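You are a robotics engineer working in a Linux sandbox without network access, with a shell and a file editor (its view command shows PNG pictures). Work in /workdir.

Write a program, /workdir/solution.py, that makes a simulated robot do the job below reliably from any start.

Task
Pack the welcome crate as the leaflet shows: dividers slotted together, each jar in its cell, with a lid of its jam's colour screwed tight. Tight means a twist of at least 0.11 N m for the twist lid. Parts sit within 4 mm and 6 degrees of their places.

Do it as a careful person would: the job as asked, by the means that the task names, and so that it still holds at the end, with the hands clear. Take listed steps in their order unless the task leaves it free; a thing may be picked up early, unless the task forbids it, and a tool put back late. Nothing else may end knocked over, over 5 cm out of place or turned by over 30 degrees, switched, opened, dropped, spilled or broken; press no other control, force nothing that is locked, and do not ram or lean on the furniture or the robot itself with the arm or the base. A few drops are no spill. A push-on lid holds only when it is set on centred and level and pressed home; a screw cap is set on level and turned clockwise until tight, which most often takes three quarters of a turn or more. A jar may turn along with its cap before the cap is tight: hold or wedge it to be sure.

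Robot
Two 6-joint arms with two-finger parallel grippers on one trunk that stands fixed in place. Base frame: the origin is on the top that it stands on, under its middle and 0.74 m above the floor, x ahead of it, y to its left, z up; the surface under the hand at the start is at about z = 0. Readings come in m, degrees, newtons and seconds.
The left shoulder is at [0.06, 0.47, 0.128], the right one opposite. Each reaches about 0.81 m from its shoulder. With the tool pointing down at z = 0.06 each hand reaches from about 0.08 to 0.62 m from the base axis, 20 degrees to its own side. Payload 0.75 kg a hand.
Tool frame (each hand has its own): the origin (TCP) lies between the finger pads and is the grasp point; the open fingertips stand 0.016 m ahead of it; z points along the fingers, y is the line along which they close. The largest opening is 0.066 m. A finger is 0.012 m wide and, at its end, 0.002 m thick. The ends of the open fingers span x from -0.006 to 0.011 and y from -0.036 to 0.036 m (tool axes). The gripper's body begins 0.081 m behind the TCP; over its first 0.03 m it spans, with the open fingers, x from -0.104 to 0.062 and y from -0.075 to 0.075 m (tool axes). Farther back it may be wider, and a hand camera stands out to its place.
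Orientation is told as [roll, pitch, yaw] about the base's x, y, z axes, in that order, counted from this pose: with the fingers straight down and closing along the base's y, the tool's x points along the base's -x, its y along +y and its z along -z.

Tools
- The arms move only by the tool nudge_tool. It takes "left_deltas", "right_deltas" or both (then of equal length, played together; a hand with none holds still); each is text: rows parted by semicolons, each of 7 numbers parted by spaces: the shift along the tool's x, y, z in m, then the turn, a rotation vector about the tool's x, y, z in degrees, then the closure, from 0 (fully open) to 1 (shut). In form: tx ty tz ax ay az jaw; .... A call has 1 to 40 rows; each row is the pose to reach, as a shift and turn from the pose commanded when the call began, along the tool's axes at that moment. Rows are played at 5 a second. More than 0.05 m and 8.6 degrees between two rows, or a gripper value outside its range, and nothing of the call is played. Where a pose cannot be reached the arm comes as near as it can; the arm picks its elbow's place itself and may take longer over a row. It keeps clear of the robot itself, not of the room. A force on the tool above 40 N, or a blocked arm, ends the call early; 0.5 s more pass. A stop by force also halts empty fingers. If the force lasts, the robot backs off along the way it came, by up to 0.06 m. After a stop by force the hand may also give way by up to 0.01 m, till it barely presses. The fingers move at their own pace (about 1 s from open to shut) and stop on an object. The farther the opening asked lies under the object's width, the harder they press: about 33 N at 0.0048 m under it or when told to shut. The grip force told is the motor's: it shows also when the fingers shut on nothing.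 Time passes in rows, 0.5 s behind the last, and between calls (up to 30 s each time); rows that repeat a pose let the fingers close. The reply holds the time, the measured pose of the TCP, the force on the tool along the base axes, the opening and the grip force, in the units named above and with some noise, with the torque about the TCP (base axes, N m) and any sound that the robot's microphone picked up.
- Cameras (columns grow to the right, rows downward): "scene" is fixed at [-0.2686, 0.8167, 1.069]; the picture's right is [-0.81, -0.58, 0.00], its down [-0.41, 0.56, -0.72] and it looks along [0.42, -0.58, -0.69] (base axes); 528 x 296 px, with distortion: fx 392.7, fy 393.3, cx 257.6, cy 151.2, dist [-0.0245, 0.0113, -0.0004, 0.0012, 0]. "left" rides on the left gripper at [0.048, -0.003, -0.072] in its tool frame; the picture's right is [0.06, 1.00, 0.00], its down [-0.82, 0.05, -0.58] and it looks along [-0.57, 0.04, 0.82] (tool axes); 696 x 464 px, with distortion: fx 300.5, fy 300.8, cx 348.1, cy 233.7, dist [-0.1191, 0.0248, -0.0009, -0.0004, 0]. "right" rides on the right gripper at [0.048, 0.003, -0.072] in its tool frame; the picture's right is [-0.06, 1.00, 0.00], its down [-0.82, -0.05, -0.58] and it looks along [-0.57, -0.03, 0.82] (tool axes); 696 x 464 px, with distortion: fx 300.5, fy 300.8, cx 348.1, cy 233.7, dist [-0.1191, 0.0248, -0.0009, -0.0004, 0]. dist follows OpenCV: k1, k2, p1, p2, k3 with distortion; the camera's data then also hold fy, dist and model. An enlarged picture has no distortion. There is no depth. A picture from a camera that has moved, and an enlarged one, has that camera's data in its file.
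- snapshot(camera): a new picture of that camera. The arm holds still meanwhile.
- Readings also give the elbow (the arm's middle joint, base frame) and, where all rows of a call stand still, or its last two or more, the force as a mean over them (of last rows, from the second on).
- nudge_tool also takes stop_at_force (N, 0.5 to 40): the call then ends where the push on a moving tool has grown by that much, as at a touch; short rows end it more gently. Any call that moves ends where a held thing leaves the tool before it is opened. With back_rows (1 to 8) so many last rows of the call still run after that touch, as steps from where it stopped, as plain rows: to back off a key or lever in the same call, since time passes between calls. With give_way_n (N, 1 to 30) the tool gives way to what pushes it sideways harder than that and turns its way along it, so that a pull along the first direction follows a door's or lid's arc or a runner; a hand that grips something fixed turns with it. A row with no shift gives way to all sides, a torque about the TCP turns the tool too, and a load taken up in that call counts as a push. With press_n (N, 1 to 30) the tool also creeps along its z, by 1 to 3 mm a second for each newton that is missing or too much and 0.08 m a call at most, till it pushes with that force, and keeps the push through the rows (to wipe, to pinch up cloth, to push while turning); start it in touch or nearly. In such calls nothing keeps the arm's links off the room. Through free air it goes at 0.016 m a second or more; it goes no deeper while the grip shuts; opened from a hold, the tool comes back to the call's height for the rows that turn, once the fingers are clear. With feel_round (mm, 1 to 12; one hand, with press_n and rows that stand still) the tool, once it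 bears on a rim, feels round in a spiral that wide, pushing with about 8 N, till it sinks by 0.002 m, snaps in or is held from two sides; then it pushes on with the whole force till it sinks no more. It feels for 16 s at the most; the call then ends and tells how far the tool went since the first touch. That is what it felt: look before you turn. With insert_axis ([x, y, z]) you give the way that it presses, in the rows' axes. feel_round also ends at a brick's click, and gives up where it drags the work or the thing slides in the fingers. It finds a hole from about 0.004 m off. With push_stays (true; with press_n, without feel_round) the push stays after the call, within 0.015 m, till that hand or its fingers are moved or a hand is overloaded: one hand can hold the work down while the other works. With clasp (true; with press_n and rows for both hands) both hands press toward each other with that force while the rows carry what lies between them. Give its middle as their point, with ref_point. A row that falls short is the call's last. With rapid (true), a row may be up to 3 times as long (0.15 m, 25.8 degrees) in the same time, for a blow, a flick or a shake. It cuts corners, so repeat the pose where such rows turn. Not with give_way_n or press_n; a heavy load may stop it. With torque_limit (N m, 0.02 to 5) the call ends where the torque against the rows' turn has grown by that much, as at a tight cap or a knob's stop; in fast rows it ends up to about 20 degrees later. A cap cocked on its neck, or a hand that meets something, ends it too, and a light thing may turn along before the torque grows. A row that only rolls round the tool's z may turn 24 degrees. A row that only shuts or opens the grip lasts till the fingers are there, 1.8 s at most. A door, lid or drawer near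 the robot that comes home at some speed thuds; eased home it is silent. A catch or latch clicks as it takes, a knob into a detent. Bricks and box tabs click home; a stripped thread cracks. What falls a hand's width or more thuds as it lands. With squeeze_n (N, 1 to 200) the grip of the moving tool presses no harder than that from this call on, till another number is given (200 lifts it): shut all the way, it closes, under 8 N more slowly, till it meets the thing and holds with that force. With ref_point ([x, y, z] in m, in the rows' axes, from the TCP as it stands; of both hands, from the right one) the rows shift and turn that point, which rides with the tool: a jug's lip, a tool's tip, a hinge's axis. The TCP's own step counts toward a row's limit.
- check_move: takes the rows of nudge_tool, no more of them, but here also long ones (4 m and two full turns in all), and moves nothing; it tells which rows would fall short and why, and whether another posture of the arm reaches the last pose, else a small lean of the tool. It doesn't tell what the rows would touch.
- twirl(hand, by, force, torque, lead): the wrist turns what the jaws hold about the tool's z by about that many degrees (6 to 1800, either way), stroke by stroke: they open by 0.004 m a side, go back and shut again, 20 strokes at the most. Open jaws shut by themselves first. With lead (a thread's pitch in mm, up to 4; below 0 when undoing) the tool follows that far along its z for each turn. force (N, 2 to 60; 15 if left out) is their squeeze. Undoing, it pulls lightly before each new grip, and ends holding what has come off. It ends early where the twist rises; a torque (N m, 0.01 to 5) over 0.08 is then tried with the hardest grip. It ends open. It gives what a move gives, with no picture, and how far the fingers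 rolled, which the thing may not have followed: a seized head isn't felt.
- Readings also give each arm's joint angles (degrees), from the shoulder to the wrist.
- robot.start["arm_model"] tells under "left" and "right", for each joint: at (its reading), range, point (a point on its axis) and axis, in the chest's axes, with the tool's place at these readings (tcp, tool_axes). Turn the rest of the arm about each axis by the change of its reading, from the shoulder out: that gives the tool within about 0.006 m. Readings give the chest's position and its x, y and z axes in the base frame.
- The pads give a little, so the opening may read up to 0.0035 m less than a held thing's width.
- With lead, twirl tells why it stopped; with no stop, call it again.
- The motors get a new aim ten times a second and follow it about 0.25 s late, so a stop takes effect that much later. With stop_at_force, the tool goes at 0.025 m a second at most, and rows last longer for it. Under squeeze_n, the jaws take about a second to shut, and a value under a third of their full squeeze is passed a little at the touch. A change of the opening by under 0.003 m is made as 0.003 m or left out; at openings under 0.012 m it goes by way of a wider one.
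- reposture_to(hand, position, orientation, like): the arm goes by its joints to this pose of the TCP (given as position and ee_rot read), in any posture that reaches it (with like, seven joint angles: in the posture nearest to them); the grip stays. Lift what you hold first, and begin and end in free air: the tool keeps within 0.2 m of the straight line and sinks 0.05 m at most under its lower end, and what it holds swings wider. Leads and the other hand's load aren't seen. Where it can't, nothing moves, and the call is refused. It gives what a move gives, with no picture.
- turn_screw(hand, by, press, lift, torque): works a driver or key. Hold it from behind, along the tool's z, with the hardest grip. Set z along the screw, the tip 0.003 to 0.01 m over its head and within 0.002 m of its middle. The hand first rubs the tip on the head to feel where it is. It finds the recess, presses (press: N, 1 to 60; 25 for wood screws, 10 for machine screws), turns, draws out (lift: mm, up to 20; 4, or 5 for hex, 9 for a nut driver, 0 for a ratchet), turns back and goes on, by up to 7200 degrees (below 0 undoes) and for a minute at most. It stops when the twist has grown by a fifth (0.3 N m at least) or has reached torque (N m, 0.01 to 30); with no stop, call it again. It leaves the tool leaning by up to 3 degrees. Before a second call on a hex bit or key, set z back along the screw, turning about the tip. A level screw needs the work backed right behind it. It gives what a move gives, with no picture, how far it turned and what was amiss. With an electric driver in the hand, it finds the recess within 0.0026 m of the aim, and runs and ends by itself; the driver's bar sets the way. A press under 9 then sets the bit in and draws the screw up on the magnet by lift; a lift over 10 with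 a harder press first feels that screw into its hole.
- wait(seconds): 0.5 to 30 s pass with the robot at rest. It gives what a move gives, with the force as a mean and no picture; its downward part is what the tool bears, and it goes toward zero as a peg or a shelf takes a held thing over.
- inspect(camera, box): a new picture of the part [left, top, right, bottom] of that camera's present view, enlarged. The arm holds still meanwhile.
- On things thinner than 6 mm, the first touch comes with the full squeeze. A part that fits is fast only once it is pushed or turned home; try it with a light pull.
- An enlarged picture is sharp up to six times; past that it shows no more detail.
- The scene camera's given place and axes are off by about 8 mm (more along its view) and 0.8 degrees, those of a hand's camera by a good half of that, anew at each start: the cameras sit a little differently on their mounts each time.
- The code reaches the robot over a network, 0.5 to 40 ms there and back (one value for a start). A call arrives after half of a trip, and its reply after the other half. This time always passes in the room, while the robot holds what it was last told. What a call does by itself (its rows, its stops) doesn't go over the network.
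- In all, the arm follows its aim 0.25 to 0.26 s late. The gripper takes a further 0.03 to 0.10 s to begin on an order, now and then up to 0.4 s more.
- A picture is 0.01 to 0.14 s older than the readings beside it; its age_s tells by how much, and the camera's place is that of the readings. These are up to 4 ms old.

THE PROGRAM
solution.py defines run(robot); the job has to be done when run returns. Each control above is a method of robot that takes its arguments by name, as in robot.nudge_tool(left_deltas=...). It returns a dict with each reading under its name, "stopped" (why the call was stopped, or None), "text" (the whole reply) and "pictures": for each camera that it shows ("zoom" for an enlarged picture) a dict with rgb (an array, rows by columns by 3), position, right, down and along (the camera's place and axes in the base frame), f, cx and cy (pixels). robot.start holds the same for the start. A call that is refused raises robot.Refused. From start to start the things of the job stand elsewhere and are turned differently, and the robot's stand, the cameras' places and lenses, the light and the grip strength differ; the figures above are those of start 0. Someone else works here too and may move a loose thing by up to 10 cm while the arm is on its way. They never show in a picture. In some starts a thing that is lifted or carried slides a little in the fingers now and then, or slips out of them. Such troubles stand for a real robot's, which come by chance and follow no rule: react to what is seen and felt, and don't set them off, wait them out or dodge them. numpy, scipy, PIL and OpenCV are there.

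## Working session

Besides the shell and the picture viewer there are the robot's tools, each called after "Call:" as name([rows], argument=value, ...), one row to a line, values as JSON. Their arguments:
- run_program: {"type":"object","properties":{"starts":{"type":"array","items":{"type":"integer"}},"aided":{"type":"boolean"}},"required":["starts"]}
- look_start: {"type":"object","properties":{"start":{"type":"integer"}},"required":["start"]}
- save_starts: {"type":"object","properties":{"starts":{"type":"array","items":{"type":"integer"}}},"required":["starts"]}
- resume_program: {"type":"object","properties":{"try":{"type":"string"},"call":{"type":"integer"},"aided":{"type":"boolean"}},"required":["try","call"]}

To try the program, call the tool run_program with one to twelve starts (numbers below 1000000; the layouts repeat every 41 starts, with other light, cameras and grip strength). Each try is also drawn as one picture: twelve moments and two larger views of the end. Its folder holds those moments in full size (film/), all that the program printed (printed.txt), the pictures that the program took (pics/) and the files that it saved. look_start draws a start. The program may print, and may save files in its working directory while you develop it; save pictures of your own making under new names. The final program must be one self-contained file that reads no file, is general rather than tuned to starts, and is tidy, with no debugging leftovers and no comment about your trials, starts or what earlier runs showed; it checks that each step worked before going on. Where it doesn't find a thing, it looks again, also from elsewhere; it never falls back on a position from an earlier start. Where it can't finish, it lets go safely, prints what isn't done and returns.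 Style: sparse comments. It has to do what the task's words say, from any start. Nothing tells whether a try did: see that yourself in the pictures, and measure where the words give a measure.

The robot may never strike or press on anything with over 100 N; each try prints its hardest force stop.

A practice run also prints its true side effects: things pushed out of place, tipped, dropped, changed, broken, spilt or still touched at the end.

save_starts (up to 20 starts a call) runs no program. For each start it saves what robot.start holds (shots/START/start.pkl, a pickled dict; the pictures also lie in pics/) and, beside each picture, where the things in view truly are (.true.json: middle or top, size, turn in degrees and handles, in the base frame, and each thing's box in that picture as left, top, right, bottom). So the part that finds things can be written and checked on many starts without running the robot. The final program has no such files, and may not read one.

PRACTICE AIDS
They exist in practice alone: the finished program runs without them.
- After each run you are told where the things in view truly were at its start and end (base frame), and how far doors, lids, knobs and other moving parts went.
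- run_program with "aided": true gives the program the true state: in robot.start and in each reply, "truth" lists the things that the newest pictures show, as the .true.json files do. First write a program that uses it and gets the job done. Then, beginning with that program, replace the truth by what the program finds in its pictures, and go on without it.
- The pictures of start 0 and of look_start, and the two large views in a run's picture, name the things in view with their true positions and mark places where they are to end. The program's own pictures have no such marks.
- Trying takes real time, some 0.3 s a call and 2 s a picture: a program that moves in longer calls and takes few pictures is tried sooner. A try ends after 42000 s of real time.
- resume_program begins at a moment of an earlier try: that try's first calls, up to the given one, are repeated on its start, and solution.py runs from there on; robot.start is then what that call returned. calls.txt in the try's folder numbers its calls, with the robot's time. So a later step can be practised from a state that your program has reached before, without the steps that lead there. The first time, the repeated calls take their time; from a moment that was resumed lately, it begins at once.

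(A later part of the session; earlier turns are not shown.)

```bash
cd /workdir && wc -l src/* dev/*.py && cat src/00_head* src/10_arm*
```

```text
   112 src/00_head.py
   287 src/10_arm.py
   125 src/20_view.py
   176 src/30_shapes.py
   168 src/40_finding.py
   112 src/50_world.py
   112 src/55_room.py
   254 src/60_worker.py
   222 src/65_plan.py
    14 dev/a1.py
    12 dev/a2.py
    29 dev/a3.py
    31 dev/a4.py
    14 dev/a5.py
     9 dev/a6.py
    11 dev/a7.py
    26 dev/a8.py
    39 dev/base.py
     6 dev/build.py
    21 dev/c1.py
    16 dev/c2.py
    21 dev/c3.py
    19 dev/d1.py
    25 dev/d10.py
    34 dev/d2.py
    21 dev/d3.py
    33 dev/d4.py
    11 dev/d5.py
    10 dev/d6.py
    12 dev/d7.py
    13 dev/d8.py
    13 dev/d9.py
    21 dev/e1.py
    30 dev/e10.py
    34 dev/e11.py
    37 dev/e12.py
    14 dev/e13.py
    33 dev/e2.py
    18 dev/e3.py
    25 dev/e4.py
    26 dev/e5.py
    17 dev/e6.py
    75 dev/e7.py
    28 dev/e8.py
     8 dev/e9.py
    25 dev/kin.py
    44 dev/lib.py
    18 dev/mont.py
    15 dev/p1.py
    42 dev/p2.py
    42 dev/trace.py
    17 dev/truth.py
     7 dev/v1.py
     6 dev/v2.py
    68 dev/vis0.py
    43 dev/x0.py
    34 dev/x1.py
  2735 total
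"""Pack the welcome crate: dividers, jars by colour, then lids screwed tight.

The hand cameras calibrate the arms on the things they see, and every grasp and
insertion is aimed from a fresh picture and checked afterwards.
"""
from copy import copy
from itertools import permutations, product

import cv2
import numpy as np
from scipy.spatial.transform import Rotation

MM = 1e-3
DEG = np.pi / 180
EX, EY, EZ = np.eye(3)


# ---------------------------------------------------------------- geometry

def turn(vector):
    return cv2.Rodrigues(np.asarray(vector, float))[0]


def turn_vector(R):
    axis = np.array([R[2, 1] - R[1, 2], R[0, 2] - R[2, 0], R[1, 0] - R[0, 1]]) / 2
    sine, cosine = norm(axis), (np.trace(R) - 1) / 2
    if cosine < -0.9:
        return Rotation.from_matrix(R).as_rotvec()
    return axis * (np.arctan2(sine, cosine) / sine if sine > 1e-12 else 1)


def rx(a):
    c, s = np.cos(a), np.sin(a)
    return np.array([[1, 0, 0], [0, c, -s], [0, s, c]])


def ry(a):
    c, s = np.cos(a), np.sin(a)
    return np.array([[c, 0, s], [0, 1, 0], [-s, 0, c]])


def rz(a):
    c, s = np.cos(a), np.sin(a)
    return np.array([[c, -s, 0], [s, c, 0], [0, 0, 1]])


def pose(p=(0, 0, 0), R=np.eye(3)):
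    T = np.eye(4)
    T[:3, :3], T[:3, 3] = R, p
    return T


def flat(x, y, yaw=0.0, z=0.0):
    return pose((x, y, z), rz(yaw))


def inverse(T):
    return pose(-T[:3, :3].T @ T[:3, 3], T[:3, :3].T)


def apply(T, points):
    return np.asarray(points) @ T[:3, :3].T + T[:3, 3]


def shifted(T, step):
    return pose(T[:3, 3] + step, T[:3, :3])


def raised(T, height):
    return shifted(T, EZ * height)


def backed(T, distance):
    return shifted(T, -T[:3, 2] * distance)


def nudged(T, twist):
    """T shifted by twist[:3] and turned about its own origin by twist[3:]."""
    return pose(T[:3, 3] + twist[:3], turn(twist[3:]) @ T[:3, :3])


def difference(A, B):
    """The twist that takes B to A."""
    return np.r_[A[:3, 3] - B[:3, 3], turn_vector(A[:3, :3] @ B[:3, :3].T)]


def wrap(angle, period=2 * np.pi):
    return (angle + period / 2) % period - period / 2


def yaw_of(T):
    return np.arctan2(T[1, 0] - T[0, 1], T[0, 0] + T[1, 1])


def tilt_of(T):
    return np.arccos(np.clip(T[2, 2], -1, 1))


def norm(v):
    return np.linalg.norm(v, axis=-1)


def unit(v):
    return v / (norm(v)[..., None] + 1e-12)


def apart(A, B):
    return norm(A[:2, 3] - B[:2, 3])


def corners(low, high):
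    return np.array(list(product(*zip(low, high))), float)


# ---------------------------------------------------------------- arms

UPPER_ARM, UPPER_BEND = np.hypot(0.05955, 0.3), np.arctan2(0.05955, 0.3)
FOREARM, HAND, STRETCH = 0.3, 0.1998, 0.601
TOOL = np.array([[0, 0, 1.], [0, 1, 0], [-1, 0, 0]])
DOWN = np.diag([-1., 1, -1])
JOINT_LOW = np.array([-170, -98, 24, -120, 12, -168]) * DEG
JOINT_HIGH = np.array([170, 66, 172, 120, 121, 168]) * DEG
STIFFNESS = np.array([80, 130, 225, 65, 72, 12.])
STILL = np.array([.04, .06, .05, .1, .1, .1]) * DEG
OPEN = 0.066
TIP = 0.016

# Calibration of an arm: joint offsets, sag of shoulder and elbow, shift of the base,
# and the camera's shift and turn on the hand.
OFFSET, SAG, BASE, MOUNT = slice(0, 6), slice(6, 8), slice(8, 11), slice(11, 17)
CALIBRATION_SPREAD = np.r_[np.array([1, .4, .5, 3, 1.5, 3, .4, .6]) * DEG, [1 * MM, 1 * MM, 0.6 * MM],
                           [5 * MM] * 3, [0.4 * DEG] * 3]


class Trouble(Exception):
    """A step did not work out."""


class Slipped(Trouble):
    """What the hand held has left it."""


def hand_down(yaw, lean=0.0):
    """Tool axes with the fingers down, leaning by a turn about their closing line."""
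    return rz(yaw) @ ry(-lean) @ DOWN


def line(start, goal, step=0.025):
    twist = difference(goal, start)
    count = int(max(norm(twist[:3]) / step, norm(twist[3:]) / (6 * DEG)) + 0.98)
    return [nudged(start, twist * k / count) for k in range(1, count + 1)] or [goal]


def yaw_and_swing(R):
    yaw = yaw_of(R @ DOWN)
    return yaw, turn_vector(rz(-yaw) @ R @ DOWN)


class Arm:
    """One arm. Poses are true ones; joint angles are as the motors read them."""

    def __init__(self, link, name):
        self.link, self.name = link, name
        self.side = 1 if name == "right" else -1
        self.shoulder = np.add(link.start["arm_model"][name]["point"][1],
                               link.start["chest position"])
        self.calibration = np.zeros(len(CALIBRATION_SPREAD))
        self.mount = inverse(self.reading()) @ camera_pose(link.start["pictures"][name])
        self.aim, self.adrift = None, True
        self.jaw = 0.0
        self.empty()

    def empty(self):
        self.held_width, self.load, self.carried = 0.0, 0.0, np.zeros((0, 3))

    def chain(self, q):
        heading = rz(q[0])
        elbow = self.shoulder + heading @ ry(q[1] + UPPER_BEND)[:, 2] * UPPER_ARM
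        forearm = heading @ ry(q[1] + q[2] - np.pi / 2)
        wrist = elbow + forearm[:, 0] * FOREARM
        R = forearm @ rx(q[3]) @ ry(q[4]) @ rx(q[5]) @ TOOL
        return elbow, wrist, pose(wrist + R[:, 2] * HAND, R)

    def forward(self, q):
        return self.chain(q)[2]

    def backward(self, T):
        w = T[:3, 3] - T[:3, 2] * HAND - self.shoulder
        heading, r = np.arctan2(w[1], w[0]), np.hypot(w[0], w[1])
        d = np.hypot(r, w[2])
        c = np.clip((UPPER_ARM ** 2 + d * d - FOREARM ** 2) / (2 * UPPER_ARM * d), -1, 1)
        upper = np.pi / 2 - np.arctan2(w[2], r) - np.arccos(c)
        pitch = np.arctan2(UPPER_ARM * np.cos(upper) - w[2], r - UPPER_ARM * np.sin(upper))
        M = (rz(heading) @ ry(pitch)).T @ T[:3, :3] @ TOOL.T
        return np.array([heading, upper - UPPER_BEND, pitch + np.pi / 2 - upper + UPPER_BEND,
                         np.arctan2(M[1, 0], -M[2, 0]), np.arccos(np.clip(M[0, 0], -1, 1)),
                         np.arctan2(M[0, 1], M[0, 2])])

    def jacobian(self, q):
        T = self.forward(q)
        return np.array([difference(self.forward(q + d), T) / 1e-6 for d in np.eye(6) * 1e-6]).T

    def joint_error(self, q, calibration):
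        fore = np.sin(q[1] + q[2])
        upper = np.sin(q[1] + UPPER_BEND)
        error = calibration[OFFSET].copy()
        error[1:3] += calibration[SAG] * [0.55 * upper + 0.45 * fore - 0.7, fore - 0.9]
        return error

    def hand_at(self, q, calibration=None):
        c = self.calibration if calibration is None else calibration
        return shifted(self.forward(q + self.joint_error(q, c)), c[BASE])

    def camera_on_hand(self, calibration=None):
        return nudged(self.mount, (self.calibration if calibration is None else calibration)[MOUNT])

    def camera_at(self, q, calibration=None):
        return self.hand_at(q, calibration) @ self.camera_on_hand(calibration)

    def camera_slope(self, q):
        """How the camera's pose at q follows each entry of the calibration."""
        camera = self.camera_at(q)
        return np.array([difference(self.camera_at(q, self.calibration + d), camera) / 1e-6
                         for d in np.eye(len(self.calibration)) * 1e-6]).T

    def joints_for(self, T):
        q = self.backward(shifted(T, -self.calibration[BASE]))
        return q - self.joint_error(q, self.calibration)

    def margin(self, T):
        """The least angle that any joint has left at T; negative when out of reach."""
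        q = self.joints_for(T)
        return min((q - JOINT_LOW).min(), (JOINT_HIGH - q).min())

    def slack(self, wrists):
        return STRETCH - norm(wrists - self.shoulder)

    def heading(self, point):
        return np.arctan2(point[1] - self.shoulder[1], point[0] - self.shoulder[0])

    def value(self, key):
        return self.link.last[f"{self.name}_{key}"]

    def reading(self):
        R = Rotation.from_euler("xyz", self.value("ee_rot"), degrees=True).as_matrix()
        return pose(self.value("position"), R @ DOWN)

    @property
    def q(self):
        return self.backward(self.reading())

    @property
    def hand(self):
        return self.hand_at(self.q)

    @property
    def width(self):
        return self.value("grip_width")

    def yield_under(self, q, force):
        """How far the joints' aims must lead for the hand to push with this force."""
        return self.jacobian(q)[:3].T @ force / STIFFNESS

    def aim_for(self, q, step, force=None):
        """The aim that brings the joints to q against friction, after the given step."""
        reach = norm((self.forward(q)[:3, 3] - self.shoulder)[:2])
        rising = np.array([-.15, .15, -.15, -.25, -.25, -.2]) * DEG
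        falling = np.array([.17, .3 + 4.8 * reach, .8, .25, .25, .25]) * DEG
        aim = q - (rising + falling) / 2 + (falling - rising) / 2 * np.tanh(step / STILL / 2)
        force = EZ * self.load + (0 if force is None else force)
        return aim + self.yield_under(q, force) if force.any() else aim

    def resync(self, T=None):
        """Go by the joints to a pose in free air, which makes the commanded pose known."""
        q = self.q if T is None else self.joints_for(T)
        aim = self.forward(self.aim_for(q, q - self.q))
        like = np.insert(self.backward(aim) / DEG * [self.side, 1, 1, self.side, 1, self.side], 2, 0)
        angles = Rotation.from_matrix(aim[:3, :3] @ DOWN).as_euler("xyz", degrees=True)
        self.link.call("reposture_to", hand=self.name, position=aim[:3, 3].tolist(),
                       orientation=angles.tolist(), like=like.tolist())
        self.aim, self.adrift = aim, False

    def rows(self, poses):
        steps = [inverse(self.aim) @ T for T in poses]
        rows = [[*S[:3, 3], *turn_vector(S[:3, :3]) / DEG, self.jaw] for S in steps]
        return {f"{self.name}_deltas": ";".join(" ".join(f"{x:.6f}" for x in row) for row in rows)}

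    def may_follow(self, poses):
        """Whether the robot would let the hand go this way."""
        poses = [self.forward(self.joints_for(T)) for T in poses[::-1 - len(poses) // 40][::-1]]
        return "would fall short" not in self.link.call("check_move", **self.rows(poses))["text"]

    def play(self, aims, **options):
        """Send the joints through these aims, a row for each. False if that was cut short."""
        poses, before = [], self.backward(self.aim)
        for aim in aims:
            step = difference(self.forward(aim), self.forward(before))
            count = int(max(norm(step[:3]) / 0.044, norm(step[3:]) / (7.8 * DEG))) + 1
            poses += [self.forward(before + (aim - before) * k / count) for k in range(1, count + 1)]
            before = aim
        for first in range(0, len(poses), 40):
            part = poses[first:first + 40]
            reply = self.link.call("nudge_tool", **self.rows(part), **options)
            cut_short = bool(reply["stopped"]) or "hand out of reach" in reply["text"]
            if cut_short:
                note("CUT", [l for l in reply["text"].split("\n") if "stopped" in l or "of reach" in l], self.hand[:3, 3] * 1e3)  #D
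            self.aim = self.forward(self.aim_for(self.q, np.zeros(6))) if cut_short else part[-1]
            self.adrift |= cut_short
            if self.width < self.held_width * 0.6:
                self.empty()
                raise Slipped("it slipped out of the fingers")
            if cut_short:
                return False
        return True

    def follow(self, poses, force=None, **options):
        aims, before = [], self.q
        for T in poses:
            q = self.joints_for(T)
            aims.append(self.aim_for(q, q - before, force))
            before = q
        return self.play(aims, **options)

    def press(self, poses, force):
        """Follow the poses while bearing down with this force, turning clockwise if at all."""
        aims = []
        for q in map(self.joints_for, poses):
            step = np.linalg.solve(self.jacobian(q), [0, 0, -2 * MM, 0, 0, -DEG])
            aims.append(self.aim_for(q, step, -EZ * force))
        return self.play(aims)

    def twist(self):
        """The clockwise torque of the wrist, from its reading and from how far it trails."""
        lag = self.backward(self.aim)[5] - self.q[5]
        return (self.value("ft_torque")[2] + lag * STIFFNESS[5]) / 2

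    def arc(self, start, goal):
        """Poses from start to goal, swinging round the shoulder."""
        def polar(T):
            heading = self.heading(T[:3, 3])
            yaw, swing = yaw_and_swing(T[:3, :3])
            roll = self.joints_for(T)[5]
            return np.r_[heading, norm((T[:3, 3] - self.shoulder)[:2]), T[2, 3],
                         wrap(yaw - heading + roll) - roll, swing]
        a, b = polar(start), polar(goal)
        d = np.abs(b - a)
        count = int(max(np.hypot(d[0] * max(a[1], b[1]), norm(d[1:3])) / 0.03,
                        (abs(b[0] + b[3] - a[0] - a[3]) + norm(d[4:])) / (7 * DEG),
                        d[3] / (10 * DEG))) + 1
        poses = []
        for t in np.arange(1, count + 3) / (count + 2):
            v = a + (b - a) * (0.6 * t + 0.2 * (1 - np.cos(np.pi * t)))
            place = self.shoulder * [1, 1, 0] + rz(v[0]) @ [v[1], 0, v[2]]
            poses.append(pose(place, rz(v[0] + v[3]) @ turn(v[4:]) @ DOWN))
        return poses

    def settle(self, goal, across=0.6 * MM, upright=1.0 * MM, tries=6):
        """Correct until the hand is at goal; a joint that stays short gets more lead."""
        target, lead, before = self.joints_for(goal), np.zeros(6), np.zeros(6)
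        for _ in range(tries):
            error, step = difference(goal, self.hand), target - self.q
            if norm(error[:2]) < across and abs(error[2]) < upright and norm(error[3:]) < 0.5 * DEG:
                break
            lead, before = np.where(step * before > 0, np.clip(lead + step, -DEG, DEG), 0), step
            if not self.play([self.aim_for(target, step) + lead] * 2):
                break
        return difference(goal, self.hand)[:3]

    def grip(self, opening, **options):
        """Open or shut the fingers, the hand resting where it is."""
        self.jaw = float(np.clip(1 - opening / OPEN, 0, 1))
        self.play([self.aim_for(self.q, np.zeros(6))] * 5, **options)
        for _ in range(4):
            before = self.width
            self.link.call("wait", seconds=0.5)
            if abs(self.width - before) < 0.3 * MM:
                break


class Link:
    """The robot, with its latest readings kept."""

    def __init__(self, robot):
        self.robot, self.start, self.last = robot, robot.start, robot.start

    def call(self, name, **arguments):
        try:
            reply = getattr(self.robot, name)(**arguments)
        except self.robot.Refused as refusal:
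            raise Trouble(f"{name} was refused: {refusal}") from None
        if "left_position" in reply:
            self.last = reply
        return reply


def camera_pose(picture):
    axes = np.array([picture["right"], picture["down"], picture["along"]], float).T
    u, _, v = np.linalg.svd(axes)
    return pose(picture["position"], u @ v)
```

```bash
cd /workdir && cat src/20_view* src/30_shapes*
```

```text
# ---------------------------------------------------------------- pictures

# Cross sections of a finger: z, x from, x to, and y from, y to beyond the half opening.
FINGER = np.array([[16, -1.7, 8.35, 0, 2.3], [0, -6.9, 11.3, 1.5, 9.5], [-20, -20, 15, 3, 21],
                   [-38, -27, 23, 4, 28], [-50, -30, 30, 5, 32], [-62, -29, 28, 5, 32],
                   [-80, -25, 24, 5, 32]]) * MM


# Hue from, hue to, least saturation, least brightness, and a typical colour.
COLOURS = {"table": (195, 235, .2, .12, (60, 100, 150)),
           "damson": (245, 315, .3, .08, (125, 60, 175)),
           "gooseberry": (56, 172, .26, .12, (50, 150, 70)),
           "marmalade": (8, 46, .45, .3, (225, 125, 40)),
           "wood": (12, 52, .14, .18, (190, 160, 110)),
           "brown": (8, 34, .35, .13, (130, 80, 40))}
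JAMS = ("damson", "gooseberry", "marmalade")


def ramp(x, middle, width):
    return np.clip((x - middle) / width + 0.5, 0, 1)


def finger_sections(opening):
    return np.array([[[(x, side * (opening / 2 + y), z) for x in (x0, x1) for y in (y0, y1)]
                      for z, x0, x1, y0, y1 in FINGER] for side in (1, -1)])


class View:
    """A picture with its camera. A hand camera's pose follows its arm's calibration."""

    def __init__(self, picture, arm=None):
        self.picture, self.rgb = picture, np.ascontiguousarray(picture["rgb"])
        self.size = np.array(self.rgb.shape[1::-1])
        self.focal = np.array([picture["f"], picture.get("fy", picture["f"])], float)
        self.centre = np.array([picture["cx"], picture["cy"]], float)
        self.dist = np.array(picture.get("dist", [0] * 5), float)
        self.arm, self.camera = arm, camera_pose(picture)
        self.smooth = cv2.GaussianBlur(self.rgb.astype(np.float32), (0, 0), 0.7)
        self.open = np.ones(self.rgb.shape[:2], np.uint8)
        self.hsv = cv2.cvtColor(self.smooth / 255, cv2.COLOR_RGB2HSV)
        if arm:
            self.q, self.opening, self.carried = arm.q, arm.width, arm.carried
            self.refresh()

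    def refresh(self):
        self.camera = self.arm.camera_at(self.q)
        self.hand = self.arm.hand_at(self.q)
        hidden = np.zeros_like(self.open)
        for finger in finger_sections(self.opening):
            for k in range(len(finger) - 1):
                self.fill(hidden, apply(self.hand, finger[k:k + 2].reshape(-1, 3)))
        for side in (1, -1):
            base = corners((-0.02, self.opening / 2 + 0.012, -0.08), (0.017, self.opening / 2 + 0.056, -0.042))
            self.fill(hidden, apply(self.hand, base * [1, side, 1]))
        self.open = 1 - cv2.dilate(hidden, np.ones((7, 7), np.uint8))
        if len(self.carried):
            self.fill(hidden, apply(self.hand, self.carried))
        self.clear = self.open * (1 - cv2.dilate(hidden, np.ones((25, 25), np.uint8))) if len(self.carried) else self.open

    def moved_to(self, hand):
        """The same camera on a hand at another pose, to tell what it would show."""
        view = copy(self)
        view.camera = hand @ self.arm.camera_on_hand()
        return view

    @property
    def eye(self):
        return self.camera[:3, 3]

    def pixels(self, points):
        c = (np.asarray(points) - self.eye) @ self.camera[:3, :3]
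        n = c[..., :2] / np.maximum(c[..., 2:], 1e-3)
        x, y = n[..., 0], n[..., 1]
        r2 = np.minimum(x * x + y * y, 4)
        k1, k2, p1, p2, k3 = self.dist
        skew = np.stack([2 * p1 * x * y + p2 * (r2 + 2 * x * x),
                         p1 * (r2 + 2 * y * y) + 2 * p2 * x * y], -1)
        return (n * (1 + r2 * (k1 + r2 * (k2 + r2 * k3)))[..., None] + skew) * self.focal + self.centre

    def rays(self, pixels):
        n = ((np.asarray(pixels, float) - self.centre) / self.focal).reshape(-1, 1, 2)
        n = cv2.undistortPointsIter(n, np.eye(3), self.dist, None, None, (3, 30, 1e-9))[:, 0]
        return np.c_[n, np.ones(len(n))] @ self.camera[:3, :3].T

    def on_plane(self, pixels, z):
        d = self.rays(pixels)
        return self.eye + d * ((z - self.eye[2]) / np.minimum(d[:, 2], -1e-3))[:, None]

    def at(self, image, pixels):
        """The image at these pixels, zero outside."""
        q = np.clip(pixels, -1e4, 1e4).astype(np.float32)
        grid = q.reshape(-1, q.shape[-2], 2)
        values = cv2.remap(image, grid, None, cv2.INTER_LINEAR)
        return values.reshape(q.shape[:-1] + image.shape[2:])

    def shows(self, points, mask=None):
        return self.at(self.open if mask is None else mask, self.pixels(points)) > 0

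    def fill(self, image, points, value=1):
        hull = cv2.convexHull(np.clip(self.pixels(points) * 16, -1e6, 1e6).astype(np.int32))
        return cv2.fillConvexPoly(image, hull, value, shift=4)

    def likeness(self, name, pixels=None):
        """How well the picture has the named look, from 0 to 1."""
        hsv = self.hsv if pixels is None else self.at(self.hsv, pixels)
        hue, saturation, value = np.moveaxis(hsv, -1, 0)
        if name == "glass":
            return ramp(-saturation, -0.36, 0.2) * ramp(value, 0.3, 0.15)
        if name.startswith("not "):
            return 1 - self.likeness(name[4:], pixels)
        low, high, least, darkest, _ = COLOURS[name]
        return (ramp(hue, low, 6) * ramp(-hue, -high, 6) * ramp(saturation, least, 0.12)
                * ramp(value, darkest, 0.08))

    def contrast(self, name, pixels):
        """A measure, linear in the picture, that steps up where the named thing begins."""
        rgb = self.at(self.smooth, pixels)
        if name == "rim":
            return -rgb.min(-1)
        if name == "dark":
            return -rgb.mean(-1)
        table, colour = unit(np.array(COLOURS["table"][4])), np.array(COLOURS[name][4])
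        return rgb @ unit(colour - table * (colour @ table))


# ---------------------------------------------------------------- shapes

CRATE_HALF, CRATE_HEIGHT, WALL, FLOOR = np.array([98, 67]) * MM, 46 * MM, 8 * MM, 6 * MM
PITCH = 62 * MM
LONG, SHORT, THICK, DIVIDER_HEIGHT = 179 * MM, 117 * MM, 6 * MM, 38 * MM
RACK_PITCH, RACK_FLOOR, RACK_TOP = 40 * MM, 8 * MM, 19 * MM
JAR_RADIUS, JAR_HEIGHT, NECK = 26 * MM, 66 * MM, 21 * MM
MOUTH, JAM = np.array([18.75, 65.7]) * MM, np.array([19.8, 54]) * MM
LID_RADIUS, LID_HEIGHT = 24.5 * MM, 12 * MM


def ring(radius, z, count=48):
    """Points on a level circle, with the directions along it."""
    a = np.arange(count) * 2 * np.pi / count
    c, s, zero = np.cos(a), np.sin(a), np.zeros(count)
    return np.c_[radius * c, radius * s, zero + z], np.c_[-s, c, zero]


def segment(a, b, step):
    a, b = np.asarray(a, float), np.asarray(b, float)
    count = max(int(norm(b - a) / step), 4)
    t = (np.arange(count)[:, None] + 1) / (count + 1)
    return a + (b - a) * t, np.tile(unit(b - a), (count, 1))


def joined(parts):
    return [np.concatenate(arrays) for arrays in zip(*parts)]


def box_edges(low, high, step):
    c = corners(low, high)
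    return joined(segment(c[i], c[i | bit], step) for i in range(8) for bit in (1, 2, 4) if not i & bit)


def silhouette(points, along, hull, eye):
    """The edge points that bound a convex body as seen from eye, with their outward directions."""
    normal = unit(np.cross(along, points - eye))
    side = normal @ (hull - eye).T
    low, high = side.min(1), side.max(1)
    keep = np.minimum(-low, high) < 0.03 * MM
    return points[keep], along[keep], (normal * np.sign(-low - high)[:, None])[keep]


def through_box(eye, points, low, high):
    """Where the lines from eye (at 0) to the points (at 1) enter a box; inf where they miss it."""
    d = points - eye + 1e-12
    a, b = (low - eye) / d, (high - eye) / d
    enter, leave = np.minimum(a, b).max(-1), np.maximum(a, b).min(-1)
    return np.where(enter < leave, enter, np.inf)


def level_with(eye, points, z):
    return eye + (points - eye) * ((z - eye[2]) / (points[:, 2] - eye[2]))[:, None]


class Shape:
    """How a kind of thing looks.

    Its outline has `colour` inward and `ground` outward of it (mm); `edge` names the contrast
    across it. It is searched for on the plane z = `level`, in steps of `grain`, and has to
    score `least`. It looks the same again after a turn by `period`, or any turn if that is 0.
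    """

    def sharp_outline(self, eye):
        return self.outline(eye)

    def confirmed(self, view, T):
        return True


class Lid(Shape):
    kind, ground, level, size, grain, period = "lid", "table", 8 * MM, 45 * MM, 1 * MM, 0
    inward, outward, least = (2, 5, 10, 16), (3, 5, 7), 0.7
    low, high = np.array([[-20, -20, 0], [20, 20, 12]]) * MM

    def __init__(self, colour):
        self.colour = self.edge = colour
        self.edges = joined(ring(r * MM, z * MM) for r, z in ((24.55, 0.3), (24.3, 11.2), (23.4, 12)))

    def outline(self, eye):
        return silhouette(*self.edges, self.edges[0], eye)


class Jar(Shape):
    """An open jar, known by the patch of jam inside its bright rim."""
    kind, ground, level, size, grain, period = "jar", "glass", 62 * MM, 35 * MM, 1 * MM, 0
    inward, outward, least, edge = (1.5, 4, 8), (1, 2), 0.4, "rim"
    low, high = np.array([[-22, -22, 0], [22, 22, 66]]) * MM

    def __init__(self, colour):
        self.colour = colour

    def arc(self, eye, circle, within):
        points, along = ring(*circle, 64)
        keep = norm(level_with(eye, points, within[1])[:, :2]) < within[0]
        return points[keep], along[keep], np.cross(along, EZ)[keep]

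    def outline(self, eye):
        return joined([self.arc(eye, MOUTH, JAM), self.arc(eye, JAM, MOUTH)])

    def sharp_outline(self, eye):
        """Seen steeply, the jam's far edge blurs into the glass of the neck."""
        slanting = norm(eye[:2]) > 0.6 * (eye[2] - JAR_HEIGHT)
        return self.outline(eye) if slanting else self.arc(eye, MOUTH, JAM + [1 * MM, 0])

    def confirmed(self, view, T):
        jam, rim, beyond = (apply(T, ring(r * MM, z * MM)[0]) for r, z in ((8, 59), (19.9, 66), (27, 66)))
        shown = view.shows(rim) & view.shows(beyond)
        jam, rim, beyond = (view.contrast("rim", view.pixels(p))[shown] for p in (jam, rim, beyond))
        return shown.sum() > 12 and np.median(jam - rim) > 35 and np.median(beyond - rim) > 10


class Crate(Shape):
    """The crate, with the places in it that have their divider, jar and lid."""
    kind, ground, level, size, grain, period = "crate", "not wood", 30 * MM, 170 * MM, 3 * MM, np.pi
    inward, outward, least, colour, edge = (4, 9, 18), (5, 10, 15), 0.45, "wood", "wood"
    low, high = np.r_[-CRATE_HALF, 0], np.r_[CRATE_HALF, CRATE_HEIGHT]

    def __init__(self):
        self.edges = box_edges(self.low, self.high, 4 * MM)
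        self.dividers, self.jars, self.lids = [], [], []

    def outline(self, eye):
        return silhouette(*self.edges, corners(self.low, self.high), eye)


class Divider(Shape):
    kind, colour, edge, period = "divider", "brown", "brown", np.pi

    def __init__(self, length):
        self.length = length
        self.low = np.array([-length / 2, -THICK / 2, 0])
        self.high = np.array([length / 2, THICK / 2, DIVIDER_HEIGHT])

    def outline(self, eye):
        return silhouette(*box_edges(self.low, self.high, 1.2 * MM), corners(self.low, self.high), eye)


class Rack(Shape):
    """The stand with the dividers that are still in it; the long one is at +y."""
    kind, ground, level, size, grain, period = "rack", "not brown", 40 * MM, 150 * MM, 2 * MM, 2 * np.pi
    inward, outward, least, colour, edge = (2, 4), (4, 7), 0.5, "brown", "brown"
    low, high = np.array([[-60, -45, 0], [60, 45, 46]]) * MM

    def __init__(self):
        self.holds = {1: LONG, 0: SHORT, -1: SHORT}

    def boxes(self):
        return [(np.array([-length / 2, slot * RACK_PITCH - THICK / 2, RACK_TOP]),
                 np.array([length / 2, slot * RACK_PITCH + THICK / 2, RACK_FLOOR + DIVIDER_HEIGHT]))
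                for slot, length in self.holds.items()]

    def outline(self, eye):
        points, along, out = joined(silhouette(*box_edges(*box, 3 * MM), corners(*box), eye)
                                    for box in self.boxes())
        keep = points[:, 2] > RACK_TOP + 2 * MM
        for box in self.boxes():
            keep &= np.isinf(through_box(eye, points + out * 2 * MM, *box))
        return points[keep], along[keep], out[keep]


class Fingers(Shape):
    """The ends of the open fingers, in the tool frame."""
    kind, edge, period = "fingers", "dark", 2 * np.pi

    def outline(self, eye):
        parts = []
        for finger in finger_sections(OPEN):
            tip, above = finger[:2]
            for a, b in ((tip[0], tip[2]), (tip[3], above[3]), (tip[0], above[0])):
                points, along = segment(a, b, 1 * MM)
                normal = unit(np.cross(along, points - eye))
                parts.append((points, along, normal * np.sign(normal @ (a - finger[:2].mean((0, 1))))[:, None]))
        return joined(parts)
```

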